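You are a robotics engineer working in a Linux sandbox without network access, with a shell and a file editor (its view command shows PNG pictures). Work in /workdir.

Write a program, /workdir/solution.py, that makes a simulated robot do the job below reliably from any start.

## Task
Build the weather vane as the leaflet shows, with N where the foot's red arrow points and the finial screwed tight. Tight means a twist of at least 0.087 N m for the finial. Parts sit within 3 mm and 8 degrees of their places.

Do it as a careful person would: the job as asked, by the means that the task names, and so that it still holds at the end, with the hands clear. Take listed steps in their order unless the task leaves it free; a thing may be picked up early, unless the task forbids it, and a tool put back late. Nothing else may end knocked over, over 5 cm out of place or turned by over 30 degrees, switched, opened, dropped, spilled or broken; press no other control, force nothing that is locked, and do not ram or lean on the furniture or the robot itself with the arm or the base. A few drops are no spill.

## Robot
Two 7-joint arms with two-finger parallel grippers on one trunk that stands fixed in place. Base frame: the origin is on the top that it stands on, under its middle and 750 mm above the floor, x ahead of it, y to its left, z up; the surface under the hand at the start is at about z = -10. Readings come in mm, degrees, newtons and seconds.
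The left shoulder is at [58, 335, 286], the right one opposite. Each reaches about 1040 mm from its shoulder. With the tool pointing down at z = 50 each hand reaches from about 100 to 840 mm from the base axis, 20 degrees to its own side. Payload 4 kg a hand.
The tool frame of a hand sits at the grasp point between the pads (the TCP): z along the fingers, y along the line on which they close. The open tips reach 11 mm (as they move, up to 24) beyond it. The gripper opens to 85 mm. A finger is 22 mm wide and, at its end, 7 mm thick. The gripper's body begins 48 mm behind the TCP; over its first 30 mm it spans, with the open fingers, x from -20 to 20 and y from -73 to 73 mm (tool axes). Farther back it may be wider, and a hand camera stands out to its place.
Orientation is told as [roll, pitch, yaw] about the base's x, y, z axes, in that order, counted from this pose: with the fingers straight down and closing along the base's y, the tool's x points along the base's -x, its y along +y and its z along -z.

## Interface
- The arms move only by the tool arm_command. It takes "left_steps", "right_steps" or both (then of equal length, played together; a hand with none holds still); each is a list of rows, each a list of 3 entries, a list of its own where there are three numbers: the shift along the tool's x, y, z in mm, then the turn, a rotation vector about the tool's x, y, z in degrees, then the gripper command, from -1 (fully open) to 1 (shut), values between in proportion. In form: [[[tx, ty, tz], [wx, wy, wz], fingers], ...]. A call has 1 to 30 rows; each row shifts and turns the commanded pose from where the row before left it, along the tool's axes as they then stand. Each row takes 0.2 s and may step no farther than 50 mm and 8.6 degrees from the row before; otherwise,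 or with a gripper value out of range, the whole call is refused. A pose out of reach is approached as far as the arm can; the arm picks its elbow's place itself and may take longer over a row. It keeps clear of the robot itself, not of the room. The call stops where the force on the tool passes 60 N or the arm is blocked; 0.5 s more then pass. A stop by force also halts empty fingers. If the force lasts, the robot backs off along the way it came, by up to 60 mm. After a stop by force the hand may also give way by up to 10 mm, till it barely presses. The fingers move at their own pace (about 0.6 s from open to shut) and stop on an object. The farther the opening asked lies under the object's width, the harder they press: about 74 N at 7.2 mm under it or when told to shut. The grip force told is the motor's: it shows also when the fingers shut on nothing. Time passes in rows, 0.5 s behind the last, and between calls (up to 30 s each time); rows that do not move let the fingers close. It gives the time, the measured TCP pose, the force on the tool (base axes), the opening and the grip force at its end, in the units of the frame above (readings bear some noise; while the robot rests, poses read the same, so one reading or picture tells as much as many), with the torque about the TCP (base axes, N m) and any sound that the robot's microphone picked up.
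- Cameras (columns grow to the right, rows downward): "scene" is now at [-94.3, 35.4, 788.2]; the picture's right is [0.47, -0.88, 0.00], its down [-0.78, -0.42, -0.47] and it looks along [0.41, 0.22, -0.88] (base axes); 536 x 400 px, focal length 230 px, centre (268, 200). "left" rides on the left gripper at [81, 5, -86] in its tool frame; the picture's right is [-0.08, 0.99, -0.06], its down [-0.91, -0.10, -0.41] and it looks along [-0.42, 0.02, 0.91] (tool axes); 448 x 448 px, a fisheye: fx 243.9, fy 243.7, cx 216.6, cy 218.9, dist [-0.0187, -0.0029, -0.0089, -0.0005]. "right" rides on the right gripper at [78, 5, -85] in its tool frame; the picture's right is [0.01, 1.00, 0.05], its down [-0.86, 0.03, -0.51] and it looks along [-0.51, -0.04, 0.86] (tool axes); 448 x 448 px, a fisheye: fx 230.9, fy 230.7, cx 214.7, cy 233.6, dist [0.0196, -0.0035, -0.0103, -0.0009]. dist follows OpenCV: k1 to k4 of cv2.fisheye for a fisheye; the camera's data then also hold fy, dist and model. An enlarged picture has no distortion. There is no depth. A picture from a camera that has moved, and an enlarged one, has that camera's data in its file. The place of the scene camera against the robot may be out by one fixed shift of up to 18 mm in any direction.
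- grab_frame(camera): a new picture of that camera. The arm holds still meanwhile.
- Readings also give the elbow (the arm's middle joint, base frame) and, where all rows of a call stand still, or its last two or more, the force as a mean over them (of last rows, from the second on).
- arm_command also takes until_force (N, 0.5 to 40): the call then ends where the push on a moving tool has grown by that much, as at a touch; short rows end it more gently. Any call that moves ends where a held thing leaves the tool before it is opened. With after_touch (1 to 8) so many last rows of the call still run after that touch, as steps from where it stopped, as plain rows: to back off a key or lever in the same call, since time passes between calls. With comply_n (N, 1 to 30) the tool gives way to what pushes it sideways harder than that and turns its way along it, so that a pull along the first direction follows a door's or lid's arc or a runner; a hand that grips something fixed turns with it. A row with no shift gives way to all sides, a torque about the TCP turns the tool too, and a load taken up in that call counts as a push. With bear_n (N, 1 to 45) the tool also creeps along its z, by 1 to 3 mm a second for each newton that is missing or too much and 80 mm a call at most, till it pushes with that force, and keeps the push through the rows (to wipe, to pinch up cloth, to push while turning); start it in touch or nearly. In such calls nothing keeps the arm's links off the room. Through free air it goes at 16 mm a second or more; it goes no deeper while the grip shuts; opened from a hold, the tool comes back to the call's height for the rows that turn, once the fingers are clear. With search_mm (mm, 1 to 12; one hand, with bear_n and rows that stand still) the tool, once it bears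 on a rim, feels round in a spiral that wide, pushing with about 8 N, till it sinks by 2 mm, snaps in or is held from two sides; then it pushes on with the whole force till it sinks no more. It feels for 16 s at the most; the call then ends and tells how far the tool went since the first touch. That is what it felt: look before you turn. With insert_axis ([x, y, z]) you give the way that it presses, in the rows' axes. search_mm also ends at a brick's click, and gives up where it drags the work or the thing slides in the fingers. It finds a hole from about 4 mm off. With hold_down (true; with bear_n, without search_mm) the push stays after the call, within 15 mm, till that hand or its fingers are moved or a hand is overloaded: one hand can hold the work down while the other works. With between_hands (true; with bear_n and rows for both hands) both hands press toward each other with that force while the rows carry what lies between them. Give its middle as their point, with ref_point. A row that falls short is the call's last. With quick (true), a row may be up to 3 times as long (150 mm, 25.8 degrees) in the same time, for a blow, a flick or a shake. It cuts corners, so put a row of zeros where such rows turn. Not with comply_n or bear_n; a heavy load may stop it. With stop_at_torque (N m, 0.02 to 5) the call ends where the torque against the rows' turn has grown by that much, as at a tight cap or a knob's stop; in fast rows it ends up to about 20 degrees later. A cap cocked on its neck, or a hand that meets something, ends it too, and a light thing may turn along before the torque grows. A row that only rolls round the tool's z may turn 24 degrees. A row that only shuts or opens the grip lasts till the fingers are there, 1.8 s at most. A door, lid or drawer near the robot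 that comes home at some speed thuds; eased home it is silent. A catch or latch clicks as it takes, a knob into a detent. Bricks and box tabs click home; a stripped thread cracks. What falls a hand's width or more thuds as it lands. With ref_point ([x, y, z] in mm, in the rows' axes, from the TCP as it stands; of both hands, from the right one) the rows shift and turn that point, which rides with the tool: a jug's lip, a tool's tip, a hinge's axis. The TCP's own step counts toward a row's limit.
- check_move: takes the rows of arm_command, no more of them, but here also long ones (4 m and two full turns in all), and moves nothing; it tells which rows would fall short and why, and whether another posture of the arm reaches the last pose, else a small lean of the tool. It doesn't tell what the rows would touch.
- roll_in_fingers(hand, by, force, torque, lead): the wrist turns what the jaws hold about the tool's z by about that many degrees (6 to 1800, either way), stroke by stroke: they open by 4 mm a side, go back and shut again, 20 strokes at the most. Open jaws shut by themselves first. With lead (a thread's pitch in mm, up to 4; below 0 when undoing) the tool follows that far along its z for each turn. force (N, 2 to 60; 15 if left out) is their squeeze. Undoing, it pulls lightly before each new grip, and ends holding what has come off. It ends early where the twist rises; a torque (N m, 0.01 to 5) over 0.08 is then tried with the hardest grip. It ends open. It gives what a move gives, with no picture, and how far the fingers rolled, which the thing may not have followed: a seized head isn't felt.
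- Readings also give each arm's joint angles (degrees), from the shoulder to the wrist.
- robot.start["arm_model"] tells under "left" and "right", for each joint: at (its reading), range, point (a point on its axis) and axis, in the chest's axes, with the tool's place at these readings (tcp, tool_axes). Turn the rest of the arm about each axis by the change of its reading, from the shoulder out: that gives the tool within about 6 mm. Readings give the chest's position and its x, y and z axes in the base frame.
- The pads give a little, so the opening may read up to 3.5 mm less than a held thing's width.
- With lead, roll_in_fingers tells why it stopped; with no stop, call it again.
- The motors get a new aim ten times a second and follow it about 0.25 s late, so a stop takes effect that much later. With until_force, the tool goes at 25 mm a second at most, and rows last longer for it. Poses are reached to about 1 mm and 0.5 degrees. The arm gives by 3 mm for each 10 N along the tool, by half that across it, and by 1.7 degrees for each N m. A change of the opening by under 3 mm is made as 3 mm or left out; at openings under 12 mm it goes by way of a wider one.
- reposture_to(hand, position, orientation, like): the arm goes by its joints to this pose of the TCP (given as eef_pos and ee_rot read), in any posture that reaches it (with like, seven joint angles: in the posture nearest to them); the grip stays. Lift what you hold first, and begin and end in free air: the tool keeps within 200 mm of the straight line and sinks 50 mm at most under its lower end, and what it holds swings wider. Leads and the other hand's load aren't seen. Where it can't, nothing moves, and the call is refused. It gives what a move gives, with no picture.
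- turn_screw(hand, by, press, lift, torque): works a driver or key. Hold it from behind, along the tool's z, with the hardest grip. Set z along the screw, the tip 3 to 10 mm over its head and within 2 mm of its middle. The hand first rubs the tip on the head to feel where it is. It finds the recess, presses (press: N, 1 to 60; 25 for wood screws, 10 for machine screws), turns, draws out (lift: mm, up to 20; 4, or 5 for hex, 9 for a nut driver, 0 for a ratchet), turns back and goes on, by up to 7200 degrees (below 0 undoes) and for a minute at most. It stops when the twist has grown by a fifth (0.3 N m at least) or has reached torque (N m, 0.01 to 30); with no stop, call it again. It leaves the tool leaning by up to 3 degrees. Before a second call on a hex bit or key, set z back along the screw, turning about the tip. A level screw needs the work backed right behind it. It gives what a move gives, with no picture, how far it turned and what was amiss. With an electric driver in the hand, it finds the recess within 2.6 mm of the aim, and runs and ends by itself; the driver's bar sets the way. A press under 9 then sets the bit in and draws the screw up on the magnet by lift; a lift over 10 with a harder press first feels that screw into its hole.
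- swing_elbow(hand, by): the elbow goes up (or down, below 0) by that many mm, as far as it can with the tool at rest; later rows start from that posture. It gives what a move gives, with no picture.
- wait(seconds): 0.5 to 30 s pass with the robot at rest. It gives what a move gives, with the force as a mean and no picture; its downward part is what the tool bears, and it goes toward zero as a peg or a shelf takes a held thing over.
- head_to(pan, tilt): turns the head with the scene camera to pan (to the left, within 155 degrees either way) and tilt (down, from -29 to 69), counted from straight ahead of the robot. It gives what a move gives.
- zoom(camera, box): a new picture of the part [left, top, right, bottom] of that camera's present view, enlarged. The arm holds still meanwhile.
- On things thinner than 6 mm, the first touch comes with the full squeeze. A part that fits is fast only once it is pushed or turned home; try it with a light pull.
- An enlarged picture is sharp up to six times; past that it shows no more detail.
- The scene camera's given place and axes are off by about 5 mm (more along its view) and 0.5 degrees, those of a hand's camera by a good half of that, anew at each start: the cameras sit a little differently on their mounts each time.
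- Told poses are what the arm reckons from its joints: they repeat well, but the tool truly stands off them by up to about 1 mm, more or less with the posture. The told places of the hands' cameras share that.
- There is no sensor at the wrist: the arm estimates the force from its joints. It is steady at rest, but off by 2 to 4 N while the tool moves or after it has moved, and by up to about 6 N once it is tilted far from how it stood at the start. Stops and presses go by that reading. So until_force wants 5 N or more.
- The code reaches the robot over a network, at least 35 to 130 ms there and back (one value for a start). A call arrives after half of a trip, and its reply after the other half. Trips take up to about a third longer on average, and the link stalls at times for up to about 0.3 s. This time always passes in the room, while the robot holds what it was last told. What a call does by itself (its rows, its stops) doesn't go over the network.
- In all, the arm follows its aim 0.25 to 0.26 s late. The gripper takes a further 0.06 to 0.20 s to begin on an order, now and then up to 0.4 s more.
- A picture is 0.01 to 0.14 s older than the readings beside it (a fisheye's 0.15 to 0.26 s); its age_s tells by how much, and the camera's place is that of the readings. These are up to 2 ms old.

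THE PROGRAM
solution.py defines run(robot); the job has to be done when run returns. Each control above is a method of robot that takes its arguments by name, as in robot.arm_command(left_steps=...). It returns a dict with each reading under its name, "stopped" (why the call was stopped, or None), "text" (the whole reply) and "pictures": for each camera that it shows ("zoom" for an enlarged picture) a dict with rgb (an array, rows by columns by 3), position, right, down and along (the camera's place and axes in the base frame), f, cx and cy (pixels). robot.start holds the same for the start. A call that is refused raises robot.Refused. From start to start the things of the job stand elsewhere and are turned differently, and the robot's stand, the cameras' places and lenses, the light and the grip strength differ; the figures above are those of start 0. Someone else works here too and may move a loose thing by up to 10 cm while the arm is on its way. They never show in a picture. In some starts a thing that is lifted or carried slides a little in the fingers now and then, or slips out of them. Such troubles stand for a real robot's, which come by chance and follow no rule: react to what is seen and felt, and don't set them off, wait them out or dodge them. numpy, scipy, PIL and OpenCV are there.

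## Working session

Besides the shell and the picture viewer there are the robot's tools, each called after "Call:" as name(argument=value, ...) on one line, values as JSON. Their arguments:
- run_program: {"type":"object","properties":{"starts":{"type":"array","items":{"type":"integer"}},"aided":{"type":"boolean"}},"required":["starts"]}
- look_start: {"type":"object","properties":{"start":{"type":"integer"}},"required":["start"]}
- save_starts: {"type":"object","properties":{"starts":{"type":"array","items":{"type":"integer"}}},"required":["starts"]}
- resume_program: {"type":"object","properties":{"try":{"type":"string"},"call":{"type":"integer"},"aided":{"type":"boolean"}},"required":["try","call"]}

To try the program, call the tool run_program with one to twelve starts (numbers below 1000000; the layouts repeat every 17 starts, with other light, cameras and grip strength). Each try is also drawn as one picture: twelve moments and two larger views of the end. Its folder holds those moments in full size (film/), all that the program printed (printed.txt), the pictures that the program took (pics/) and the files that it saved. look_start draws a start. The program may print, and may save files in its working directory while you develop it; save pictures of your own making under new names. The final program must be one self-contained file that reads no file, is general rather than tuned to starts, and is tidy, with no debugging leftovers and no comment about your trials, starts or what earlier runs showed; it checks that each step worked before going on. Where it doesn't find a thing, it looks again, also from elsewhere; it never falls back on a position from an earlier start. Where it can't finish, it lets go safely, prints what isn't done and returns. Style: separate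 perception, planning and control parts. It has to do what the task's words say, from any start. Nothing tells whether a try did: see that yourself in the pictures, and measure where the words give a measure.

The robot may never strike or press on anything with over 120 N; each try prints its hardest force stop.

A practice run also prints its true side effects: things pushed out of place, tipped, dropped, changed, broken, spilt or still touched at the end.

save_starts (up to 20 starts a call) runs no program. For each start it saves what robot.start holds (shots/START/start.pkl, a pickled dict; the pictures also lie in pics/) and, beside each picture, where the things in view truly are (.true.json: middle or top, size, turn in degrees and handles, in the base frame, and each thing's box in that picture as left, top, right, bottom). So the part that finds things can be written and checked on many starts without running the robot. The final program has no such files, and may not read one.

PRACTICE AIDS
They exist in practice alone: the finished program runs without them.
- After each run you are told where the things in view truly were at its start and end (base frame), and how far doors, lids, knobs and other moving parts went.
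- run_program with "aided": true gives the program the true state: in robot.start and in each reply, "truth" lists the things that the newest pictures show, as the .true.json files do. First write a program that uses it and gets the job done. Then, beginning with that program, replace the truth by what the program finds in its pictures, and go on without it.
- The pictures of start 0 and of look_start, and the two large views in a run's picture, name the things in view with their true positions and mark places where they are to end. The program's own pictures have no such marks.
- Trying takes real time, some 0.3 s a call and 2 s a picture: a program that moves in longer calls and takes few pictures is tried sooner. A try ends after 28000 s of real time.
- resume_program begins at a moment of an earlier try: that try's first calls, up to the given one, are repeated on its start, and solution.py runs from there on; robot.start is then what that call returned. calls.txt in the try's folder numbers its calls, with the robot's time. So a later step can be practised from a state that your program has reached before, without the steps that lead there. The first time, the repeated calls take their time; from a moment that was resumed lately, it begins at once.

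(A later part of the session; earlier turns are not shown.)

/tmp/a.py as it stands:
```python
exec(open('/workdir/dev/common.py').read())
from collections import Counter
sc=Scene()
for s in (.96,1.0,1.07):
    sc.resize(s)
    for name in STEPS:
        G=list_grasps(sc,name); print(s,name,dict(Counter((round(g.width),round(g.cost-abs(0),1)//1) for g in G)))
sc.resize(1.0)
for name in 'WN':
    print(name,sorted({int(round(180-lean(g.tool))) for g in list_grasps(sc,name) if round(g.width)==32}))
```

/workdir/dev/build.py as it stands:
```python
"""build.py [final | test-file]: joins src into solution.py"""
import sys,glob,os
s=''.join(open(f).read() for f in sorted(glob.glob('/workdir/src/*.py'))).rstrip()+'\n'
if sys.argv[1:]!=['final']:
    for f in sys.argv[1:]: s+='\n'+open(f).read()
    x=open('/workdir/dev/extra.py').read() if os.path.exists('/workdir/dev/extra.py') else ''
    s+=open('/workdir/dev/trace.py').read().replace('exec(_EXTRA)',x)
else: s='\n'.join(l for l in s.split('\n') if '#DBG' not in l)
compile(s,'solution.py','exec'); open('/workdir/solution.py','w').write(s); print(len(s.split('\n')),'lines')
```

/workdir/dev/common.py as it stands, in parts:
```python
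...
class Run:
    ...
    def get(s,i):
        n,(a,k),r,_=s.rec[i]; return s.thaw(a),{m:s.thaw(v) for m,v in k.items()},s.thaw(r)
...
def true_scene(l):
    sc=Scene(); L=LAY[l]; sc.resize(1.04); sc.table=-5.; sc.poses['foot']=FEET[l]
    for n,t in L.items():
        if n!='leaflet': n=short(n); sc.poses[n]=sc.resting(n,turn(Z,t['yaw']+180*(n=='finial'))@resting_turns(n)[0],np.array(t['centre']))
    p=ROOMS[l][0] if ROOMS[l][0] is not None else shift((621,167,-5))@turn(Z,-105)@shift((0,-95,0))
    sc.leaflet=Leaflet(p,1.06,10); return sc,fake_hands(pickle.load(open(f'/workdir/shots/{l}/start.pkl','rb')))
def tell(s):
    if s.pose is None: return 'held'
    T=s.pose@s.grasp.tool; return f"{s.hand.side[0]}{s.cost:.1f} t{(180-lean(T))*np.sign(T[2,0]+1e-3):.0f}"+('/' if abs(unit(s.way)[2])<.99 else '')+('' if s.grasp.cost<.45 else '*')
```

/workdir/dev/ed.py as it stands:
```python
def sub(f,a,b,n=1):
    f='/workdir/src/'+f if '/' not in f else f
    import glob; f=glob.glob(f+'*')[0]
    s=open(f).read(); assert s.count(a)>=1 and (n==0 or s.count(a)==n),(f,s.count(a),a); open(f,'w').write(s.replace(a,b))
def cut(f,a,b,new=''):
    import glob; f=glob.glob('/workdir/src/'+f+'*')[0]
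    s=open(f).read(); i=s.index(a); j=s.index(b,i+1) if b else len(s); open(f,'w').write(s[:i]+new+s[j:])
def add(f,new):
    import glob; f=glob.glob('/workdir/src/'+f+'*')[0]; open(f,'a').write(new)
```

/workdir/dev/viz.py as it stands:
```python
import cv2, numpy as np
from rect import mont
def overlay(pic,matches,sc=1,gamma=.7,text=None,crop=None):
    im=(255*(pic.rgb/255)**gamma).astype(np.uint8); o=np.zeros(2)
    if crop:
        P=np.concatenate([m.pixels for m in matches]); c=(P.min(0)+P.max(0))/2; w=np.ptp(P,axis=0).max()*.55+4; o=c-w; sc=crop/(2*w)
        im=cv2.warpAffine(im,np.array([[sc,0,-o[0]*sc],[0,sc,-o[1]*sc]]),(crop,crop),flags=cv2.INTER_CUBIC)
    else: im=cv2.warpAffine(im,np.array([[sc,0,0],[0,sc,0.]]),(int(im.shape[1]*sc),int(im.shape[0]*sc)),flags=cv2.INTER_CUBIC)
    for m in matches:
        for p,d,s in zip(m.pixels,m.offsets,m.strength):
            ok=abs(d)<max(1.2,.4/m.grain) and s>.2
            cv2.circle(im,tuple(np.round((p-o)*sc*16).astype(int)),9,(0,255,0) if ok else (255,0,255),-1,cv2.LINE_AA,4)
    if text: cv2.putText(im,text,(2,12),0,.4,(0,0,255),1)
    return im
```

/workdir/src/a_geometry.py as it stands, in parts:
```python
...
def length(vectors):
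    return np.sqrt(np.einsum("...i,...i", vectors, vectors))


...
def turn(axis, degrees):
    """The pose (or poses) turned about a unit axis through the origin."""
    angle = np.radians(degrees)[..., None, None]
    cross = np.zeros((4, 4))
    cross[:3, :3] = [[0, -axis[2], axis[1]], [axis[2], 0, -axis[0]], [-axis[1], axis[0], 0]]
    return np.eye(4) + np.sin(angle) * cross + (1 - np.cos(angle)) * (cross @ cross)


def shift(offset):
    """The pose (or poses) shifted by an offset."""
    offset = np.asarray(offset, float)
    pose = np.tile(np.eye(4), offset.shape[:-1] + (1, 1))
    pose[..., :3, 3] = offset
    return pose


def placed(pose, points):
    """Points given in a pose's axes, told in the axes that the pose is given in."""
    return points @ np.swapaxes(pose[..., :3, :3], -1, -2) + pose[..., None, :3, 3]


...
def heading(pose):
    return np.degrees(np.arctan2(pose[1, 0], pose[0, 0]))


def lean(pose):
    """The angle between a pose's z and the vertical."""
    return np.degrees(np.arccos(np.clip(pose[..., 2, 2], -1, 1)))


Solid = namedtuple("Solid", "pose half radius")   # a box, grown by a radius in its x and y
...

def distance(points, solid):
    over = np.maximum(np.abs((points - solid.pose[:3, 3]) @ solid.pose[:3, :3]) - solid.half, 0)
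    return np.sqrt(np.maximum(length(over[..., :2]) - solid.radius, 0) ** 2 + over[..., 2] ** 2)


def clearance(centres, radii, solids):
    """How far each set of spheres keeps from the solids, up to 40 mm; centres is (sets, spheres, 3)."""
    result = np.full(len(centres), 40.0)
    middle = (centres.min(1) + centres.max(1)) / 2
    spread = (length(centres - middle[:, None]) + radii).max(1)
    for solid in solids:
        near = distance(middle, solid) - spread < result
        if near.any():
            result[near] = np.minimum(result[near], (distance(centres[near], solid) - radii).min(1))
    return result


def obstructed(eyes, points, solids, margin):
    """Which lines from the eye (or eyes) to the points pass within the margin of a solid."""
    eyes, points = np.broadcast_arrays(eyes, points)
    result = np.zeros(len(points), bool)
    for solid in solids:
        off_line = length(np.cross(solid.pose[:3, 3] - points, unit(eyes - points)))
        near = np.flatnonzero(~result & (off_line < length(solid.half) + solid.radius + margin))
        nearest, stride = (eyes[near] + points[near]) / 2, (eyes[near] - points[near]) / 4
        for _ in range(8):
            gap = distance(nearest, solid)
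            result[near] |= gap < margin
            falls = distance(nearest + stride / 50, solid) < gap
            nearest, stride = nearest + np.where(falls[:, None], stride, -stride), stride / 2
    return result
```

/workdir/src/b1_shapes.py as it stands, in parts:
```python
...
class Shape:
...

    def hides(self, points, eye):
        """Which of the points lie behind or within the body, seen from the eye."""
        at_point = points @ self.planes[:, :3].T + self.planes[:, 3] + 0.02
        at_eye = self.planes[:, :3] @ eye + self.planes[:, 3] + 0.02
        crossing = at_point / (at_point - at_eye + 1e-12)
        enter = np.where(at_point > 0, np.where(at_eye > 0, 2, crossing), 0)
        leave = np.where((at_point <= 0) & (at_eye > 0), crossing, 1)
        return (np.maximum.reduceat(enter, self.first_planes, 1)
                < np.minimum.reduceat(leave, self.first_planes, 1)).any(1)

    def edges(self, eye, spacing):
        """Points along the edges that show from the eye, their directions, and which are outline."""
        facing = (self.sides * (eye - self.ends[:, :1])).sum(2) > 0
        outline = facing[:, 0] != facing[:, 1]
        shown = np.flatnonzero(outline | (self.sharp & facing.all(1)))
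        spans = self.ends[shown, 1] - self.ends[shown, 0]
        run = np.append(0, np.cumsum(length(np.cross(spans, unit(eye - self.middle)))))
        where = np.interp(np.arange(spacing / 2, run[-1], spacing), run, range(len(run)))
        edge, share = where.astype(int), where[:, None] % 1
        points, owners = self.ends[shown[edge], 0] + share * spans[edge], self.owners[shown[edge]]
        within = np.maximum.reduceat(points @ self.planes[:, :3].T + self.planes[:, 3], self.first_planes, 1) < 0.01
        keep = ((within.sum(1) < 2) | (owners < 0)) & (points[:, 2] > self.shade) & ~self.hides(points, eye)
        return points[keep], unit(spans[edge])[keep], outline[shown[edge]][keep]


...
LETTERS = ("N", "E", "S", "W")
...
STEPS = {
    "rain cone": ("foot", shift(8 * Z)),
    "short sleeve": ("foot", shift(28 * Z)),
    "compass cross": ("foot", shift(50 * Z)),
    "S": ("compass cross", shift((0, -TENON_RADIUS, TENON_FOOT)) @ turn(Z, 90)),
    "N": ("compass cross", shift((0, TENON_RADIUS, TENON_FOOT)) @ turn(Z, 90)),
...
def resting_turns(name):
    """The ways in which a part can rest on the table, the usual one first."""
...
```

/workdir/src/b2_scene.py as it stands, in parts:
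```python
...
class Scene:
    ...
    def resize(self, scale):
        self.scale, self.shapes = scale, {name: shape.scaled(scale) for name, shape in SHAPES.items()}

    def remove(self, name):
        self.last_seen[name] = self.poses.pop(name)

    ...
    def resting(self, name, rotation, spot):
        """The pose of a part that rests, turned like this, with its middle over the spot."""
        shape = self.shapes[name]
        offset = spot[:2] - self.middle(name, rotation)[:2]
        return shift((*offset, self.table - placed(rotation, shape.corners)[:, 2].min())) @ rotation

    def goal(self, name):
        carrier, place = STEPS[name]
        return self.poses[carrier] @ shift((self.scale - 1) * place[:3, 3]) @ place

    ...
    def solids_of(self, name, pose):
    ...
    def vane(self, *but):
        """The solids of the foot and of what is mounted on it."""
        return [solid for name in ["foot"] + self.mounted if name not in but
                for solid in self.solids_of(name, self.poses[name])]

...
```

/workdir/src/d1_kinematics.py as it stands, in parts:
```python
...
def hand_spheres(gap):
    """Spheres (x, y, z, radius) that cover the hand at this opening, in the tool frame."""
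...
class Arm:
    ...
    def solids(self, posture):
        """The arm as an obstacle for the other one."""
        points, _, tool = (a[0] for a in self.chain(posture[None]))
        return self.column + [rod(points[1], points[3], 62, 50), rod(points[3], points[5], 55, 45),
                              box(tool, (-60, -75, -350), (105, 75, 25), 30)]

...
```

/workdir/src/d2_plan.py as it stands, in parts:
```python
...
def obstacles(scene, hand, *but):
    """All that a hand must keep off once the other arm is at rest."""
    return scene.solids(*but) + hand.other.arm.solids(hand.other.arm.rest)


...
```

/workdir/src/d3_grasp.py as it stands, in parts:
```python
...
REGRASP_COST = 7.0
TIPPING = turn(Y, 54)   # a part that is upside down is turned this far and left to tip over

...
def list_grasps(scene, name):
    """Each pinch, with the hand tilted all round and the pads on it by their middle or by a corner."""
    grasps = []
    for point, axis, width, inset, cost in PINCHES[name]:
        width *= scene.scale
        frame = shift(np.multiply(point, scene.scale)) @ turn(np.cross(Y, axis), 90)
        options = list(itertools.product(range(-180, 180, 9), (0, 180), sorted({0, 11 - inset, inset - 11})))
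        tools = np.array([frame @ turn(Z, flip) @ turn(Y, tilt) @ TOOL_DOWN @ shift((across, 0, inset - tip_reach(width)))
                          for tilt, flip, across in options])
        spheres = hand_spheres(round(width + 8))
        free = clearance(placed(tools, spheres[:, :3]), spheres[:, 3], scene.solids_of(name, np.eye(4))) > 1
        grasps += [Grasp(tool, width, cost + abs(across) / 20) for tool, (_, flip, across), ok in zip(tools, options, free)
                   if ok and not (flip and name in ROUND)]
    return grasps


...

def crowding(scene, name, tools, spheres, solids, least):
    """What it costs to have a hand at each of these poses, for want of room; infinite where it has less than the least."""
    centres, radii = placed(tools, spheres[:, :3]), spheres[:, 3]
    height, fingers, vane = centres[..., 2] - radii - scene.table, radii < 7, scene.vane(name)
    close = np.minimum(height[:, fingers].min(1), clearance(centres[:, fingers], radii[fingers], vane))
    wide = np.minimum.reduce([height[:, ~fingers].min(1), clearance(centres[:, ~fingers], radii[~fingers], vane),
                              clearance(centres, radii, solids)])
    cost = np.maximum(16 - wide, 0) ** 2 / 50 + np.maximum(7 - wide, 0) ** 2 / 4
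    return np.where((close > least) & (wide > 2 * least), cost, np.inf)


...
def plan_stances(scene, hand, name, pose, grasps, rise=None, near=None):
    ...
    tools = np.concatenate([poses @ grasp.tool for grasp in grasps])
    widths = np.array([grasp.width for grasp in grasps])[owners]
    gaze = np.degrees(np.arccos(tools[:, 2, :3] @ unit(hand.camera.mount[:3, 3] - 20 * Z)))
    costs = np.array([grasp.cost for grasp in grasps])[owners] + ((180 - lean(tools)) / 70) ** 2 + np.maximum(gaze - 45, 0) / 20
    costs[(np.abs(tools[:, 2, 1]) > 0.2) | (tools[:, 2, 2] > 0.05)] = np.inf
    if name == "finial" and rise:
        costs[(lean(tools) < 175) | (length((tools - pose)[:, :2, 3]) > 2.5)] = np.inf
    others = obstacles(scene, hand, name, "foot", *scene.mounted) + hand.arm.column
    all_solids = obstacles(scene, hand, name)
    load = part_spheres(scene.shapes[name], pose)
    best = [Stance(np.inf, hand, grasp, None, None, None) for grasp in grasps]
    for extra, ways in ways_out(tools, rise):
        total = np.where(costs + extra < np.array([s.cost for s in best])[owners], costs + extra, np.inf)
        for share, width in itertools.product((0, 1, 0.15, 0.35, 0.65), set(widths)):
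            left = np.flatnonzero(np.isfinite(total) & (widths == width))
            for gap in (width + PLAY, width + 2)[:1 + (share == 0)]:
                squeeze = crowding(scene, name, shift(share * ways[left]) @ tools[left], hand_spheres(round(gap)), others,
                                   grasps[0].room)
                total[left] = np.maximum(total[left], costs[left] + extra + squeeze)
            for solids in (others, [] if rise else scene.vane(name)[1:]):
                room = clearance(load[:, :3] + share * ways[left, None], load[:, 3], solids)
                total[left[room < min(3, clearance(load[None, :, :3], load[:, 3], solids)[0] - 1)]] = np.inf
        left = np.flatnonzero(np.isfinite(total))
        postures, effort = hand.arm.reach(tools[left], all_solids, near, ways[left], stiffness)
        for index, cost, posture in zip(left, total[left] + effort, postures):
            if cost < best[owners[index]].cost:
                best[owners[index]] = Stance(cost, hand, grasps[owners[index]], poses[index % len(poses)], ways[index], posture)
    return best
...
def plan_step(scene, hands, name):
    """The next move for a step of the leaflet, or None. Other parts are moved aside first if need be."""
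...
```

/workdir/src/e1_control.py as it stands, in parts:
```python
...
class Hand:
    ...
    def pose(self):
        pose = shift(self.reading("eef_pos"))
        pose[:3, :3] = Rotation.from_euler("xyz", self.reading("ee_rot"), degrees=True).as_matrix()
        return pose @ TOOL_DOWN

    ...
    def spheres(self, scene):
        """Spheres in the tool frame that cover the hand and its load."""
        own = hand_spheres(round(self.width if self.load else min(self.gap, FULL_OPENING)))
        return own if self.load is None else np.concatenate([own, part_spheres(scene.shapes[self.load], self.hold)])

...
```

```bash
cd /workdir && cat > /tmp/e.py <<'EOF'
exec(open('/workdir/dev/ed.py').read())
sub('b1','''    def hides(self, points, eye):''','''    def outside(self, points):
        """How far each point lies outside each piece, at the least."""
        return np.maximum.reduceat(points @ self.planes[:, :3].T + self.planes[:, 3], self.first_planes, -1)

    def hides(self, points, eye):''')
sub('b1','''        within = np.maximum.reduceat(points @ self.planes[:, :3].T + self.planes[:, 3], self.first_planes, 1) < 0.01
        keep = ((within.sum(1) < 2) | (owners < 0)) & (points[:, 2] > self.shade) & ~self.hides(points, eye)
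''','''        is_seam = ((self.outside(points) < 0.01).sum(1) > 1) & (owners >= 0)
        keep = ~is_seam & (points[:, 2] > self.shade) & ~self.hides(points, eye)
''')
sub('d3','''        free = clearance(placed(tools, spheres[:, :3]), spheres[:, 3], scene.solids_of(name, np.eye(4))) > 1
''','''        free = (scene.shapes[name].outside(placed(tools, spheres[:, :3])).min(2) - spheres[:, 3]).min(1) > 1
''')
sub('d3','hand_spheres(round(width + 8))','hand_spheres(round(width + 6))')
sub('d3','TIPPING = turn(Y, 54)','TIPPING = turn(Y, 63)')
cut('a_','def distance(points, solid):','def obstructed','''def distance(points, solid):
    """The points' distances from a solid, or from each of a stack of solids."""
    over = np.maximum(np.abs((points - solid.pose[..., :3, 3]) @ solid.pose[..., :3, :3].squeeze()) - solid.half, 0)
    return np.hypot(np.maximum(length(over[..., :2]) - solid.radius, 0), over[..., 2])


def clearance(centres, radii, solids):
    """How far each set of spheres keeps from the solids, up to 40 mm; centres is (sets, spheres, 3)."""
    result = np.full(len(centres), 40.0)
    if not (solids and len(centres)):
        return result
    middle = (centres.min(1) + centres.max(1)) / 2
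    stack = Solid(*(np.array(each)[:, None] for each in zip(*solids)))
    bounds = distance(middle, stack) - (length(centres - middle[:, None]) + radii).max(1)
    for index in np.flatnonzero(bounds.min(1) < 40):
        near = bounds[index] < result
        result[near] = np.minimum(result[near], (distance(centres[near], solids[index]) - radii).min(1))
    return result


''')
sub('a_','return np.hypot(np.maximum(length(over[..., :2]) - solid.radius, 0), over[..., 2])','return np.sqrt(np.maximum(length(over[..., :2]) - solid.radius, 0) ** 2 + over[..., 2] ** 2)')
sub('d3','def crowding(scene, name, tools, spheres, solids, least):','def crowding(tools, spheres, table, vane, solids, least):')
sub('d3','height, fingers, vane = centres[..., 2] - radii - scene.table, radii < 7, scene.vane(name)','height, fingers = centres[..., 2] - radii - table, radii < 7')
sub('d3','''squeeze = crowding(scene, name, shift(share * ways[left]) @ tools[left], hand_spheres(round(gap)), others,
                                   grasps[0].room)''','''squeeze = crowding(shift(share * ways[left]) @ tools[left], hand_spheres(round(gap)),
                                   scene.table, vane, others, grasps[0].room)''')
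sub('d3','    all_solids = obstacles(scene, hand, name)\n','    vane, all_solids = scene.vane(name), obstacles(scene, hand, name)\n')
sub('d3','[] if rise else scene.vane(name)[1:]','[] if rise else vane[1:]')
EOF
python3 /tmp/e.py; python3 /tmp/a.py | grep -E "^(1.0 |0.96 (W|fi|com|rain)|W)" | cut -c1-200; cat dev/mc.py
cat > /tmp/b.py <<'EOF'
exec(open('/workdir/dev/common.py').read())
import cProfile,pstats
pr=cProfile.Profile()
for d,i in (('031_start124',153),('031_start138',105),('031_start129',142),('031_start142',188)):
    r=Run('/workdir/runs/'+d); a,k,m=r.get(i); scene,hands,name=a
    hands[0].other,hands[1].other=hands[1],hands[0]
    t=time.time(); pr.enable(); m=plan_step(scene,hands,name); pr.disable(); print(d,name,scene.poses[name][:3,3],lean(scene.poses[name]),m and (m.name,tell(m.take),tell(m.put),lean(m.put.pose),m.cost),time.time()-t)
pstats.Stats(pr).sort_stats('tottime').print_stats(8)
EOF
python3 /tmp/b.py | cut -c1-170
```

```text
0.96 rain cone {(50, 0.0): 120}
0.96 compass cross {(25, 0.0): 50, (11, 2.0): 68}
0.96 W {(8, 0.0): 46, (31, 2.0): 252, (31, 3.0): 128, (19, 4.0): 232, (54, 7.0): 196}
0.96 fish vane {(21, 0.0): 133, (7, 2.0): 92, (8, 4.0): 169, (7, 4.0): 72}
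0.96 finial {(27, 0.0): 240}
1.0 rain cone {(52, 0.0): 120}
1.0 short sleeve {(26, 0.0): 120, (22, 4.0): 120}
1.0 compass cross {(26, 0.0): 50, (12, 2.0): 71}
1.0 S {(8, 0.0): 46, (32, 2.0): 320, (32, 3.0): 160, (20, 4.0): 240, (56, 7.0): 240}
1.0 N {(8, 0.0): 44, (32, 2.0): 320, (32, 3.0): 160, (20, 4.0): 228, (56, 7.0): 162}
1.0 W {(8, 0.0): 46, (32, 2.0): 252, (32, 3.0): 128, (20, 4.0): 232, (56, 7.0): 208}
1.0 E {(8, 0.0): 46, (32, 2.0): 320, (32, 3.0): 160, (20, 4.0): 240, (56, 7.0): 240}
1.0 copper ball {(36, 0.0): 120, (30, 4.0): 120}
1.0 long sleeve {(18, 0.0): 240, (18, 4.0): 120, (40, 4.0): 120}
1.0 bearing ring {(28, 0.0): 120, (10, 4.0): 120}
1.0 fish vane {(22, 0.0): 133, (7, 2.0): 96, (8, 4.0): 66, (7, 4.0): 76}
1.0 finial {(28, 0.0): 240}
W [27, 36, 45, 54, 63, 72, 81, 90, 99, 108, 117, 126, 135, 144, 153, 162, 171, 180]
exec(open('/workdir/dev/common.py').read())
rng=np.random.default_rng(int(sys.argv[1])); names=list(STEPS); R=[]; t0=time.time(); GS={}; SC={}
for it in range(int(sys.argv[2])):
    l=rng.integers(17); n=names[rng.integers(12)]
    if l not in SC: SC[l]=true_scene(l)
    sc,hs=SC[l]; sc=copy(sc); sc.poses=dict(sc.poses); sc.mounted=[]; sc.last_seen={}
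    for m in names[:names.index(n)]: sc.poses[m]=sc.goal(m); sc.mounted.append(m)
    p0=sc.middle(n); g=sc.goal(n)[:3,3]; sc.remove(n); kind=rng.choice(['lift','goal'])
    for _ in range(100):
        c=(p0 if kind=='lift' else g)+rng.normal(0,35 if kind=='lift' else 80,3); rt=resting_turns(n); w=rng.integers(len(rt))
        pose=sc.resting(n,turn(Z,rng.uniform(0,360))@rt[w],c)
        loc=placed(inverse(sc.poses['foot']),c[None])[0]; on=np.abs(loc[:2]).max()<58
        if on: pose=raised(pose,8.4)
        P=placed(pose,np.concatenate([p*s+p.mean(0)*(1-s) for p in sc.shapes[n].pieces for s in(1,.6,.2)]))
        if min(distance(P,s).min() for s in sc.solids()+hs[0].arm.column+hs[1].arm.column)>0: break
    sc.poses[n]=pose
    if n not in GS: GS[n]=list_grasps(sc,n)
    def cost(sc): return min(s.cost for h in hs for s in plan_stances(sc,h,n,pose,GS[n]))
    c1=cost(sc); c2=c1
    if np.isinf(c1):
        s2=copy(sc); s2.poses={k:v for k,v in sc.poses.items() if k in sc.mounted+['foot',n]}; c2=cost(s2)
    R.append((kind,n,w,on,np.isinf(c1),np.isinf(c2),l,loc[:2].round(),sc))
print(time.time()-t0)
for k in('lift','goal'):
    for on in(0,1):
        x=[r for r in R if r[0]==k and r[3]==on]; print(k,on,len(x),sum(r[4] for r in x),sum(r[5] for r in x))
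from collections import Counter
tot=Counter((r[1][:6] if r[1] not in LETTERS else 'L',int(r[2])) for r in R)
print([(k,v,tot[k]) for k,v in Counter((r[1][:6] if r[1] not in LETTERS else 'L',int(r[2])) for r in R if r[5]).most_common()])
print([(r[1][:6],int(r[2]),int(r[6]),r[7].astype(int).tolist()) for r in R if r[5] and r[0]=='lift'])
031_start124 rain cone [ 433.75 -203.29   11.75] 180.0 ('rain cone', 'l4.2 t63', 'l6.3 t-54', np.float64(63.0), np.float64(18.272864756784614)) 31.116501808166504
031_start138 rain cone [353.61 131.07  11.77] 180.0 ('rain cone', 'l4.4 t63', 'l9.6 t-54', np.float64(63.0), np.float64(21.785774237583464)) 11.658060789108276
031_start129 W [ 345.52 -117.44    5.42] 99.19624603908642 ('W', 'l7.8 t9*', 'l7.4 t8*', np.float64(98.5), np.float64(30.118688325438455)) 16.37344193458557
031_start142 W [315.1   82.62   4.3 ] 99.17057758216411 ('W', 'r5.7 t-36*', 'r3.6 t63*', np.float64(0.07605176648960367), np.float64(7.46249060888076)) 3.557612895965576
         23717122 function calls (23716398 primitive calls) in 62.665 seconds

   Ordered by: internal time
   List reduced from 229 to 8 due to restriction <8>

   ncalls  tottime  percall  cumtime  percall filename:lineno(function)
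   336943   17.182    0.000   23.991    0.000 /workdir/src/a_geometry.py:105(distance)
   766664    7.532    0.000    7.532    0.000 {method 'reduce' of 'numpy.ufunc' objects}
   448279    6.015    0.000    6.015    0.000 {built-in method numpy._core._multiarray_umath.c_einsum}
    69562    5.112    0.000   38.668    0.001 /workdir/src/a_geometry.py:111(clearance)
    52076    3.817    0.000    9.340    0.000 /workdir/src/d1_kinematics.py:53(chain)
   387124    3.645    0.000    4.427    0.000 /workdir/src/a_geometry.py:34(turn)
   448279    2.038    0.000    8.385    0.000 /workdir/src/a_geometry.py:26(length)
     6672    0.952    0.000   31.587    0.005 /workdir/src/d3_grasp.py:69(crowding)
```

```bash
cd /workdir && cat > /tmp/e.py <<'EOF'
exec(open('/workdir/dev/ed.py').read())
sub('d3','''        spheres = hand_spheres(round(width + 6))
        free = (scene.shapes[name].outside(placed(tools, spheres[:, :3])).min(2) - spheres[:, 3]).min(1) > 1
''','''        spheres = hand_spheres(round(width + 8))
        centres, radii = placed(tools, spheres[:, :3]), spheres[:, 3]
        free = np.maximum(clearance(centres, radii, scene.solids_of(name, np.eye(4))),
                          (scene.shapes[name].outside(centres).min(2) - radii).min(1)) > 1
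''')
EOF
python3 /tmp/e.py; python3 /tmp/a.py | grep -E "^(1.0 W|W)" | cut -c1-200
cat > dev/chain.py <<'EOF'
# every resting turn of every part in the open: does the plan lead all the way to the mount?
exec(open('/workdir/dev/common.py').read())
rng=np.random.default_rng(int(sys.argv[1])); names=list(STEPS)
for n in names:
  for w,rt in enumerate(resting_turns(n)):
    if w==0: continue
    l=rng.integers(17); sc,hs=true_scene(l); sc.resize(rng.uniform(.97,1.07))
    for m in names[:names.index(n)]: sc.poses[m]=sc.goal(m); sc.mounted.append(m)
    p0=sc.middle(n); sc.remove(n)
    for _ in range(100):
        pose=sc.resting(n,turn(Z,rng.uniform(0,360))@rt,p0+rng.normal(0,35,3))
        P=placed(pose,np.concatenate([p*s+p.mean(0)*(1-s) for p in sc.shapes[n].pieces for s in(1,.6,.2)]))
        if min(distance(P,s).min() for s in sc.solids()+hs[0].arm.column+hs[1].arm.column)>0: break
    sc.poses[n]=pose; out=[]; t=time.time()
    for _ in range(6):
        m=plan_step(sc,hs,n)
        if m is None: out.append('NONE'); break
        out.append(f"{'' if m.name==n else m.name+' '}{tell(m.take)}>{tell(m.put)}@{lean(m.put.pose):.0f}")
        if m.mounts: break
        sc.poses[m.name]=m.put.pose if abs(lean(m.put.pose)-63)>1 else sc.resting(m.name,turn(Z,heading(m.put.pose))@(resting_turns(n)[3] if n in LETTERS else np.eye(4)),m.put.pose[:3,3])
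    else: out.append('LOOP')
    print(n,w,'L',l,f'{time.time()-t:.0f}s',' | '.join(out),flush=True)
EOF
(OMP_NUM_THREADS=1 python3 dev/chain.py 1 > /tmp/chain1.txt 2>&1 &) ; python3 dev/build.py
```

```text
1.0 W {(8, 0.0): 54, (32, 2.0): 298, (32, 3.0): 136, (20, 4.0): 240, (56, 7.0): 240}
W [0, 9, 18, 27, 36, 45, 54, 63, 72, 81, 90, 99, 108, 117, 126, 135, 144, 153, 162, 171, 180]
2034 lines
```

Call:
run_program(starts=[124,138,127,129,142,150,153,157,161,163,166,168])

```text
start 124: the program ran to its end; ended at 1228 s after 525 calls; force stops 0; side effects: none; picture: runs/032_start124/film.png
truly, at the start (base frame, mm): rain cone middle [421.0, -93.0, 1.0], turned 51.0 degrees; short sleeve middle [216.0, 366.0, 2.0], turned -63.0 degrees; compass cross middle [285.0, 94.0, 4.0], turned 28.0 degrees; copper ball middle [91.0, -40.0, 6.0], turned 134.0 degrees; long sleeve middle [312.0, 284.0, 12.0], turned -77.0 degrees; bearing ring middle [92.0, 242.0, -4.0], turned -60.0 degrees; fish vane middle [501.0, -460.0, 15.0], turned 33.0 degrees; north letter middle [187.0, -358.0, 20.0], turned 144.0 degrees; east letter middle [282.0, -352.0, 20.0], turned -130.0 degrees; south letter middle [362.0, -630.0, 20.0], turned 9.0 degrees; west letter middle [422.0, -258.0, 20.0], turned 133.0 degrees; finial middle [226.0, -463.0, 2.0], turned -135.0 degrees; leaflet middle [630.0, 7.0, 124.0], turned -74.0 degrees
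truly, at the end (base frame, mm): rain cone middle [306.0, -167.0, 9.0], turned 35.0 degrees; compass cross middle [306.0, -167.0, 57.0], turned -166.0 degrees; copper ball middle [306.0, -168.0, 87.0], turned 177.0 degrees; long sleeve middle [306.0, -168.0, 125.0], turned -93.0 degrees; bearing ring middle [306.0, -168.0, 151.0], turned -47.0 degrees; fish vane middle [305.0, -166.0, 181.0], turned -76.0 degrees; north letter middle [394.0, -145.0, 84.0], turned 14.0 degrees; east letter middle [328.0, -255.0, 84.0], turned -76.0 degrees; south letter middle [218.0, -189.0, 84.0], turned 14.0 degrees; west letter middle [284.0, -79.0, 84.0], turned 104.0 degrees; finial middle [306.0, -168.0, 210.0], turned 125.0 degrees
The weather vane is built and its finial is tight.
setbacks 2 [523 t1222 r1321] find_o

start 138: the program ran to its end; ended at 1340 s after 597 calls; force stops 0; side effects: none; picture: runs/032_start138/film.png
truly, at the start (base frame, mm): rain cone middle [299.0, 134.0, 1.0], turned -160.0 degrees; short sleeve middle [393.0, 770.0, 2.0], turned 44.0 degrees; compass cross middle [284.0, 533.0, 4.0], turned -51.0 degrees; copper ball middle [386.0, 296.0, 6.0], turned 13.0 degrees; long sleeve middle [82.0, 561.0, 11.0], turned -131.0 degrees; bearing ring middle [364.0, 822.0, -4.0], turned 161.0 degrees; fish vane middle [52.0, -120.0, 14.0], turned -26.0 degrees; north letter middle [104.0, 193.0, 19.0], turned -67.0 degrees; east letter middle [160.0, -99.0, 19.0], turned -34.0 degrees; south letter middle [298.0, 212.0, 19.0], turned -131.0 degrees; west letter middle [221.0, 831.0, 19.0], turned -52.0 degrees; finial middle [266.0, -19.0, 2.0], turned 159.0 degrees; leaflet middle [593.0, 306.0, 116.0], turned -106.0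 degrees
truly, at the end (base frame, mm): rain cone middle [232.0, 290.0, 9.0], turned -119.0 degrees; short sleeve middle [233.0, 289.0, 30.0], turned 13.0 degrees; compass cross middle [233.0, 290.0, 53.0], turned -92.0 degrees; copper ball middle [233.0, 290.0, 81.0], turned -19.0 degrees; long sleeve middle [233.0, 290.0, 115.0], turned 131.0 degrees; bearing ring middle [233.0, 290.0, 139.0], turned 132.0 degrees; fish vane middle [232.0, 291.0, 167.0], turned -88.0 degrees; north letter middle [316.0, 288.0, 78.0], turned -2.0 degrees; east letter middle [231.0, 207.0, 78.0], turned -92.0 degrees; south letter middle [149.0, 293.0, 78.0], turned -1.0 degrees; west letter middle [235.0, 374.0, 78.0], turned 88.0 degrees; finial middle [233.0, 290.0, 193.0], turned 64.0 degrees
The weather vane is built and its finial is tight.
setbacks 16 [595 t1335 r1439] find_o

start 127: the program ran to its end; ended at 1425 s after 608 calls; force stops 0; side effects: none; picture: runs/032_start127/film.png
truly, at the start (base frame, mm): rain cone middle [20.0, 672.0, 2.0], turned -152.0 degrees; short sleeve middle [267.0, 641.0, 3.0], turned -19.0 degrees; compass cross middle [375.0, 463.0, 5.0], turned -14.0 degrees; copper ball middle [370.0, 733.0, 7.0], turned -163.0 degrees; long sleeve middle [213.0, 619.0, 12.0], turned -132.0 degrees; bearing ring middle [233.0, 526.0, -4.0], turned 2.0 degrees; fish vane middle [265.0, -207.0, 15.0], turned 117.0 degrees; north letter middle [97.0, 248.0, 21.0], turned 111.0 degrees; east letter middle [85.0, -14.0, 21.0], turned 34.0 degrees; south letter middle [419.0, 41.0, 21.0], turned -88.0 degrees; west letter middle [42.0, 165.0, 21.0], turned 40.0 degrees; finial middle [332.0, 97.0, 2.0], turned 175.0 degrees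; leaflet middle [603.0, 205.0, 132.0], turned -94.0 degrees
truly, at the end (base frame, mm): rain cone middle [266.0, 267.0, 10.0], turned 115.0 degrees; short sleeve middle [266.0, 267.0, 32.0], turned -64.0 degrees; compass cross middle [266.0, 266.0, 58.0], turned -90.0 degrees; copper ball middle [267.0, 266.0, 87.0], turned 142.0 degrees; long sleeve middle [266.0, 266.0, 124.0], turned 139.0 degrees; bearing ring middle [267.0, 266.0, 151.0], turned 2.0 degrees; fish vane middle [267.0, 267.0, 181.0], turned -90.0 degrees; north letter middle [356.0, 266.0, 84.0], turned -1.0 degrees; east letter middle [267.0, 176.0, 84.0], turned -91.0 degrees; south letter middle [176.0, 266.0, 84.0], turned 0.0 degrees; west letter middle [267.0, 356.0, 84.0], turned 90.0 degrees; finial middle [266.0, 266.0, 209.0], turned -89.0 degrees
The weather vane is built and its finial is tight.
setbacks 5 [606 t1420 r1619] find_o

start 129: the program ran to its end; ended at 1308 s after 564 calls; force stops 0; side effects: none; picture: runs/032_start129/film.png
truly, at the start (base frame, mm): rain cone middle [449.0, -148.0, 2.0], turned -98.0 degrees; short sleeve middle [144.0, 302.0, 3.0], turned 154.0 degrees; compass cross middle [251.0, 10.0, 5.0], turned 6.0 degrees; copper ball middle [17.0, 145.0, 7.0], turned 62.0 degrees; long sleeve middle [-33.0, 185.0, 12.0], turned -147.0 degrees; bearing ring middle [-122.0, 64.0, -3.0], turned -122.0 degrees; fish vane middle [622.0, -450.0, 15.0], turned -79.0 degrees; north letter middle [404.0, -250.0, 20.0], turned -172.0 degrees; east letter middle [205.0, -269.0, 20.0], turned -114.0 degrees; south letter middle [520.0, -507.0, 20.0], turned -88.0 degrees; west letter middle [461.0, -364.0, 20.0], turned 11.0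 degrees; finial middle [463.0, -645.0, 3.0], turned -20.0 degrees; leaflet middle [571.0, 22.0, 128.0], turned -49.0 degrees
truly, at the end (base frame, mm): rain cone middle [314.0, -200.0, 10.0], turned -110.0 degrees; short sleeve middle [313.0, -200.0, 31.0], turned -40.0 degrees; compass cross middle [313.0, -200.0, 54.0], turned 33.0 degrees; copper ball middle [313.0, -200.0, 82.0], turned 5.0 degrees; long sleeve middle [313.0, -201.0, 116.0], turned -176.0 degrees; bearing ring middle [313.0, -201.0, 141.0], turned 120.0 degrees; fish vane middle [312.0, -200.0, 168.0], turned -58.0 degrees; north letter middle [384.0, -155.0, 79.0], turned 33.0 degrees; east letter middle [359.0, -270.0, 79.0], turned -57.0 degrees; south letter middle [243.0, -245.0, 79.0], turned 32.0 degrees; west letter middle [268.0, -130.0, 79.0], turned 122.0 degrees; finial middle [313.0, -200.0, 195.0], turned 33.0 degrees
The weather vane is built and its finial is tight.
setbacks 5 [561 t1302 r1426] find_o

start 142: the program ran to its end; ended at 1391 s after 607 calls; force stops 0; side effects: none; picture: runs/032_start142/film.png
truly, at the start (base frame, mm): rain cone middle [356.0, 498.0, 1.0], turned 0.0 degrees; short sleeve middle [294.0, 85.0, 2.0], turned -87.0 degrees; compass cross middle [344.0, 219.0, 4.0], turned 53.0 degrees; copper ball middle [139.0, -3.0, 6.0], turned -158.0 degrees; long sleeve middle [528.0, 462.0, 12.0], turned 115.0 degrees; bearing ring middle [510.0, 396.0, -4.0], turned 123.0 degrees; fish vane middle [236.0, -375.0, 15.0], turned -95.0 degrees; north letter middle [114.0, -123.0, 20.0], turned -89.0 degrees; east letter middle [-4.0, -438.0, 20.0], turned -149.0 degrees; south letter middle [311.0, -101.0, 20.0],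 turned 53.0 degrees; west letter middle [227.0, -84.0, 20.0], turned -179.0 degrees; finial middle [135.0, -409.0, 2.0], turned 140.0 degrees; leaflet middle [614.0, -4.0, 125.0], turned -102.0 degrees
truly, at the end (base frame, mm): rain cone middle [261.0, -3.0, 9.0], turned -88.0 degrees; short sleeve middle [263.0, -3.0, 32.0], turned -88.0 degrees; compass cross middle [262.0, -3.0, 57.0], turned 76.0 degrees; copper ball middle [262.0, -3.0, 87.0], turned -101.0 degrees; bearing ring middle [262.0, -3.0, 150.0], turned 101.0 degrees; fish vane middle [262.0, -1.0, 180.0], turned -104.0 degrees; north letter middle [350.0, -25.0, 84.0], turned -14.0 degrees; east letter middle [241.0, -90.0, 84.0], turned -104.0 degrees; south letter middle [175.0, 19.0, 84.0], turned -14.0 degrees; west letter middle [285.0, 85.0, 84.0], turned -104.0 degrees; finial middle [262.0, -3.0, 208.0], turned -104.0 degrees
The weather vane is built and its finial is tight.
setbacks 5 [604 t1385 r1556] find_o

start 150: the program ran to its end; ended at 1191 s after 491 calls; force stops 0; side effects: none; picture: runs/032_start150/film.png
truly, at the start (base frame, mm): rain cone middle [143.0, 793.0, 1.0], turned -135.0 degrees; short sleeve middle [367.0, 657.0, 2.0], turned -95.0 degrees; compass cross middle [340.0, 489.0, 4.0], turned -113.0 degrees; copper ball middle [5.0, 510.0, 6.0], turned 92.0 degrees; long sleeve middle [152.0, 697.0, 11.0], turned -18.0 degrees; bearing ring middle [146.0, 377.0, -4.0], turned 53.0 degrees; fish vane middle [372.0, -212.0, 15.0], turned -117.0 degrees; north letter middle [211.0, -104.0, 20.0], turned 51.0 degrees; east letter middle [325.0, 212.0, 20.0], turned -116.0 degrees; south letter middle [307.0, 46.0, 20.0], turned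 89.0 degrees; west letter middle [252.0, -223.0, 20.0], turned -157.0 degrees; finial middle [219.0, 91.0, 2.0], turned -84.0 degrees; leaflet middle [607.0, 289.0, 123.0], turned -91.0 degrees
truly, at the end (base frame, mm): rain cone middle [244.0, 281.0, 9.0], turned 139.0 degrees; compass cross middle [244.0, 281.0, 56.0], turned -175.0 degrees; copper ball middle [244.0, 282.0, 85.0], turned -39.0 degrees; bearing ring middle [244.0, 281.0, 147.0], turned 42.0 degrees; fish vane middle [244.0, 282.0, 176.0], turned -85.0 degrees; north letter middle [332.0, 289.0, 82.0], turned 5.0 degrees; east letter middle [251.0, 194.0, 82.0], turned -85.0 degrees; south letter middle [156.0, 274.0, 82.0], turned 5.0 degrees; west letter middle [236.0, 370.0, 82.0], turned -85.0 degrees; finial middle [244.0, 281.0, 204.0], turned 33.0 degrees
The weather vane is built and its finial is tight.
setbacks 1 [489 t1185 r1229] find_o

start 153: the program ran to its end; ended at 1205 s after 491 calls; force stops 0; side effects: none; picture: runs/032_start153/film.png
truly, at the start (base frame, mm): rain cone middle [311.0, 738.0, 1.0], turned -103.0 degrees; short sleeve middle [475.0, 684.0, 2.0], turned 147.0 degrees; compass cross middle [285.0, 452.0, 4.0], turned -41.0 degrees; copper ball middle [314.0, 150.0, 6.0], turned -40.0 degrees; long sleeve middle [469.0, 471.0, 11.0], turned -106.0 degrees; bearing ring middle [291.0, 671.0, -5.0], turned 109.0 degrees; fish vane middle [287.0, 13.0, 14.0], turned -39.0 degrees; north letter middle [455.0, 158.0, 20.0], turned 102.0 degrees; east letter middle [461.0, 308.0, 20.0], turned 112.0 degrees; south letter middle [255.0, -66.0, 20.0], turned -80.0 degrees; west letter middle [90.0, 68.0, 20.0], turned 168.0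 degrees; finial middle [131.0, -34.0, 1.0], turned 82.0 degrees; leaflet middle [621.0, 167.0, 120.0], turned -105.0 degrees
truly, at the end (base frame, mm): rain cone middle [306.0, 282.0, 9.0], turned -159.0 degrees; short sleeve middle [306.0, 283.0, 31.0], turned 69.0 degrees; compass cross middle [306.0, 282.0, 56.0], turned -100.0 degrees; copper ball middle [305.0, 281.0, 85.0], turned -78.0 degrees; long sleeve middle [306.0, 282.0, 122.0], turned -117.0 degrees; bearing ring middle [305.0, 282.0, 148.0], turned 114.0 degrees; fish vane middle [305.0, 283.0, 177.0], turned -97.0 degrees; north letter middle [393.0, 266.0, 82.0], turned -11.0 degrees; east letter middle [289.0, 195.0, 82.0], turned -101.0 degrees; south letter middle [218.0, 298.0, 82.0], turned -11.0 degrees; west letter middle [322.0, 369.0, 82.0], turned -100.0 degrees; finial middle [305.0, 282.0, 205.0], turned 134.0 degrees
The weather vane is built and its finial is tight.
setbacks 1 [489 t1200 r1304] find_o

start 157: the program ran to its end; ended at 1160 s after 473 calls; force stops 0; side effects: none; picture: runs/032_start157/film.png
truly, at the start (base frame, mm): rain cone middle [140.0, -184.0, 5.0], turned -114.0 degrees; short sleeve middle [222.0, -36.0, 6.0], turned 76.0 degrees; compass cross middle [520.0, 261.0, 8.0], turned 132.0 degrees; copper ball middle [242.0, 379.0, 10.0], turned -131.0 degrees; long sleeve middle [471.0, -106.0, 16.0], turned 4.0 degrees; bearing ring middle [41.0, 234.0, 0.0], turned -5.0 degrees; fish vane middle [420.0, -352.0, 19.0], turned 135.0 degrees; north letter middle [341.0, -471.0, 24.0], turned -3.0 degrees; east letter middle [380.0, -524.0, 24.0], turned -49.0 degrees; south letter middle [241.0, -258.0, 24.0], turned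 115.0 degrees; west letter middle [280.0, -382.0, 24.0], turned 94.0 degrees; finial middle [308.0, -563.0, 6.0], turned 56.0 degrees
truly, at the end (base frame, mm): rain cone middle [326.0, -153.0, 13.0], turned -90.0 degrees; short sleeve middle [327.0, -153.0, 36.0], turned 112.0 degrees; compass cross middle [326.0, -153.0, 61.0], turned 96.0 degrees; copper ball middle [327.0, -154.0, 91.0], turned -110.0 degrees; long sleeve middle [326.0, -153.0, 128.0], turned -5.0 degrees; bearing ring middle [326.0, -154.0, 155.0], turned 15.0 degrees; fish vane middle [326.0, -153.0, 185.0], turned -84.0 degrees; north letter middle [416.0, -144.0, 88.0], turned 6.0 degrees; east letter middle [335.0, -243.0, 88.0], turned -84.0 degrees; south letter middle [236.0, -162.0, 88.0], turned 6.0 degrees; west letter middle [317.0, -63.0, 88.0], turned 95.0 degrees; finial middle [326.0, -153.0, 213.0], turned -173.0 degrees
The weather vane is built and its finial is tight.
setbacks 0 [471 t1154 r1273] find_o

start 161: the program ran to its end; ended at 1422 s after 659 calls; force stops 0; side effects: none; picture: runs/032_start161/film.png
truly, at the start (base frame, mm): rain cone middle [20.0, 672.0, 2.0], turned -152.0 degrees; short sleeve middle [267.0, 641.0, 3.0], turned -19.0 degrees; compass cross middle [375.0, 463.0, 5.0], turned -14.0 degrees; copper ball middle [370.0, 733.0, 7.0], turned -163.0 degrees; long sleeve middle [213.0, 619.0, 12.0], turned -132.0 degrees; bearing ring middle [233.0, 526.0, -4.0], turned 2.0 degrees; fish vane middle [265.0, -207.0, 15.0], turned 117.0 degrees; north letter middle [97.0, 248.0, 21.0], turned 111.0 degrees; east letter middle [85.0, -14.0, 21.0], turned 34.0 degrees; south letter middle [419.0, 41.0, 21.0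], turned -88.0 degrees; west letter middle [42.0, 165.0, 21.0], turned 40.0 degrees; finial middle [334.0, 100.0, 2.0], turned 131.0 degrees; leaflet middle [603.0, 205.0, 132.0], turned -94.0 degrees
truly, at the end (base frame, mm): rain cone middle [266.0, 266.0, 10.0], turned 117.0 degrees; short sleeve middle [266.0, 266.0, 32.0], turned -65.0 degrees; compass cross middle [266.0, 266.0, 58.0], turned -90.0 degrees; copper ball middle [266.0, 265.0, 87.0], turned 137.0 degrees; long sleeve middle [267.0, 266.0, 124.0], turned 138.0 degrees; bearing ring middle [266.0, 266.0, 151.0], turned 2.0 degrees; fish vane middle [266.0, 267.0, 180.0], turned -90.0 degrees; north letter middle [356.0, 266.0, 84.0], turned 0.0 degrees; east letter middle [265.0, 176.0, 84.0], turned -90.0 degrees; south letter middle [176.0, 267.0, 84.0], turned 0.0 degrees; west letter middle [266.0, 356.0, 84.0], turned 90.0 degrees; finial middle [266.0, 266.0, 209.0], turned -42.0 degrees
The weather vane is built and its finial is tight.
setbacks 5 [657 t1417 r1521] find_o

start 163: the program ran to its end; ended at 374 s after 185 calls; force stops 0; side effects: none; picture: runs/032_start163/film.png
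truly, at the start (base frame, mm): rain cone middle [449.0, -148.0, 2.0], turned -98.0 degrees; short sleeve middle [144.0, 302.0, 3.0], turned 154.0 degrees; compass cross middle [251.0, 10.0, 5.0], turned 6.0 degrees; copper ball middle [17.0, 145.0, 7.0], turned 62.0 degrees; long sleeve middle [-33.0, 185.0, 12.0], turned -147.0 degrees; fish vane middle [622.0, -450.0, 15.0], turned -79.0 degrees; north letter middle [404.0, -250.0, 20.0], turned -172.0 degrees; east letter middle [205.0, -269.0, 20.0], turned -114.0 degrees; south letter middle [520.0, -507.0, 20.0], turned -88.0 degrees; west letter middle [461.0, -364.0, 20.0], turned 11.0 degrees; finial middle [460.0, -649.0, 3.0], turned -71.0 degrees; leaflet middle [571.0, 22.0, 128.0], turned -49.0 degrees
truly, at the end (base frame, mm): rain cone middle [313.0, -200.0, 10.0], turned -110.0 degrees; short sleeve middle [144.0, 302.0, 3.0], turned 154.0 degrees; compass cross middle [251.0, 10.0, 5.0], turned 6.0 degrees; copper ball middle [17.0, 145.0, 7.0], turned 62.0 degrees; long sleeve middle [-33.0, 185.0, 12.0], turned -147.0 degrees; bearing ring middle [-122.0, 64.0, -3.0], turned -122.0 degrees; fish vane middle [622.0, -450.0, 15.0], turned -79.0 degrees; north letter middle [404.0, -250.0, 20.0], turned -172.0 degrees; east letter middle [205.0, -269.0, 20.0], turned -114.0 degrees; south letter middle [520.0, -507.0, 20.0], turned -88.0 degrees; west letter middle [461.0, -364.0, 20.0], turned 11.0 degrees; finial middle [460.0, -649.0, 3.0], turned -71.0 degrees
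Not mounted: short sleeve, compass cross, S, N, W, E, copper ball, long sleeve, bearing ring, fish vane, finial (the short sleeve could not be mounted: it is out of sight or out of reach).
setbacks 6 [183 t352 r528] SETBACK

start 166: the program ran to its end; ended at 1249 s after 548 calls; force stops 0; side effects: none; picture: runs/032_start166/film.png
truly, at the start (base frame, mm): rain cone middle [122.0, 169.0, 5.0], turned 66.0 degrees; short sleeve middle [118.0, 466.0, 6.0], turned 74.0 degrees; compass cross middle [421.0, 429.0, 8.0], turned -126.0 degrees; copper ball middle [287.0, 640.0, 10.0], turned 155.0 degrees; long sleeve middle [207.0, 653.0, 16.0], turned -95.0 degrees; bearing ring middle [446.0, 570.0, 0.0], turned 36.0 degrees; fish vane middle [5.0, -157.0, 19.0], turned 143.0 degrees; north letter middle [142.0, 46.0, 24.0], turned 56.0 degrees; east letter middle [336.0, 85.0, 24.0], turned -16.0 degrees; south letter middle [278.0, 58.0, 24.0], turned -38.0 degrees; west letter middle [226.0, -122.0, 24.0], turned 90.0 degrees; finial middle [427.0, 3.0, 6.0], turned -81.0 degrees; leaflet middle [619.0, 182.0, 133.0], turned -100.0 degrees
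truly, at the end (base frame, mm): rain cone middle [290.0, 185.0, 13.0], turned -95.0 degrees; compass cross middle [290.0, 185.0, 60.0], turned 81.0 degrees; copper ball middle [290.0, 184.0, 89.0], turned 55.0 degrees; bearing ring middle [291.0, 185.0, 152.0], turned -37.0 degrees; fish vane middle [291.0, 185.0, 181.0], turned -155.0 degrees; north letter middle [377.0, 171.0, 86.0], turned -9.0 degrees; east letter middle [276.0, 98.0, 86.0], turned -99.0 degrees; south letter middle [203.0, 199.0, 86.0], turned -9.0 degrees; west letter middle [305.0, 272.0, 86.0], turned 81.0 degrees; finial middle [290.0, 185.0, 209.0], turned -96.0 degrees
The weather vane is built and its finial is tight.
setbacks 6 [546 t1244 r1321] find_o

start 168: the program ran to its end; ended at 1476 s after 699 calls; force stops 0; side effects: none; picture: runs/032_start168/film.png
truly, at the start (base frame, mm): rain cone middle [594.0, 470.0, 10.0], turned 140.0 degrees; short sleeve middle [475.0, 533.0, 11.0], turned -91.0 degrees; compass cross middle [325.0, 426.0, 13.0], turned 89.0 degrees; copper ball middle [194.0, 171.0, 15.0], turned -28.0 degrees; long sleeve middle [388.0, 145.0, 20.0], turned -106.0 degrees; bearing ring middle [386.0, 675.0, 5.0], turned -179.0 degrees; fish vane middle [106.0, -144.0, 24.0], turned 174.0 degrees; north letter middle [541.0, 643.0, 29.0], turned -59.0 degrees; east letter middle [87.0, 152.0, 29.0], turned 45.0 degrees; south letter middle [327.0, 56.0, 29.0], turned 115.0 degrees; west letter middle [-134.0, -69.0, 29.0], turned -169.0 degrees; finial middle [245.0, -7.0, 11.0], turned 53.0 degrees; leaflet middle [535.0, 56.0, 132.0], turned -133.0 degrees
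truly, at the end (base frame, mm): rain cone middle [293.0, 204.0, 18.0], turned 66.0 degrees; short sleeve middle [292.0, 204.0, 40.0], turned -151.0 degrees; compass cross middle [292.0, 204.0, 65.0], turned 46.0 degrees; copper ball middle [292.0, 204.0, 94.0], turned -27.0 degrees; long sleeve middle [292.0, 203.0, 130.0], turned -105.0 degrees; bearing ring middle [292.0, 204.0, 156.0], turned 153.0 degrees; fish vane middle [294.0, 205.0, 185.0], turned -133.0 degrees; north letter middle [355.0, 143.0, 91.0], turned -45.0 degrees; east letter middle [230.0, 141.0, 91.0], turned -134.0 degrees; south letter middle [229.0, 266.0, 91.0], turned -44.0 degrees; west letter middle [354.0, 268.0, 91.0], turned -134.0 degrees; finial middle [292.0, 204.0, 213.0], turned 2.0 degrees
The weather vane is built and its finial is tight.
setbacks 4 [697 t1471 r1660] find_o
```

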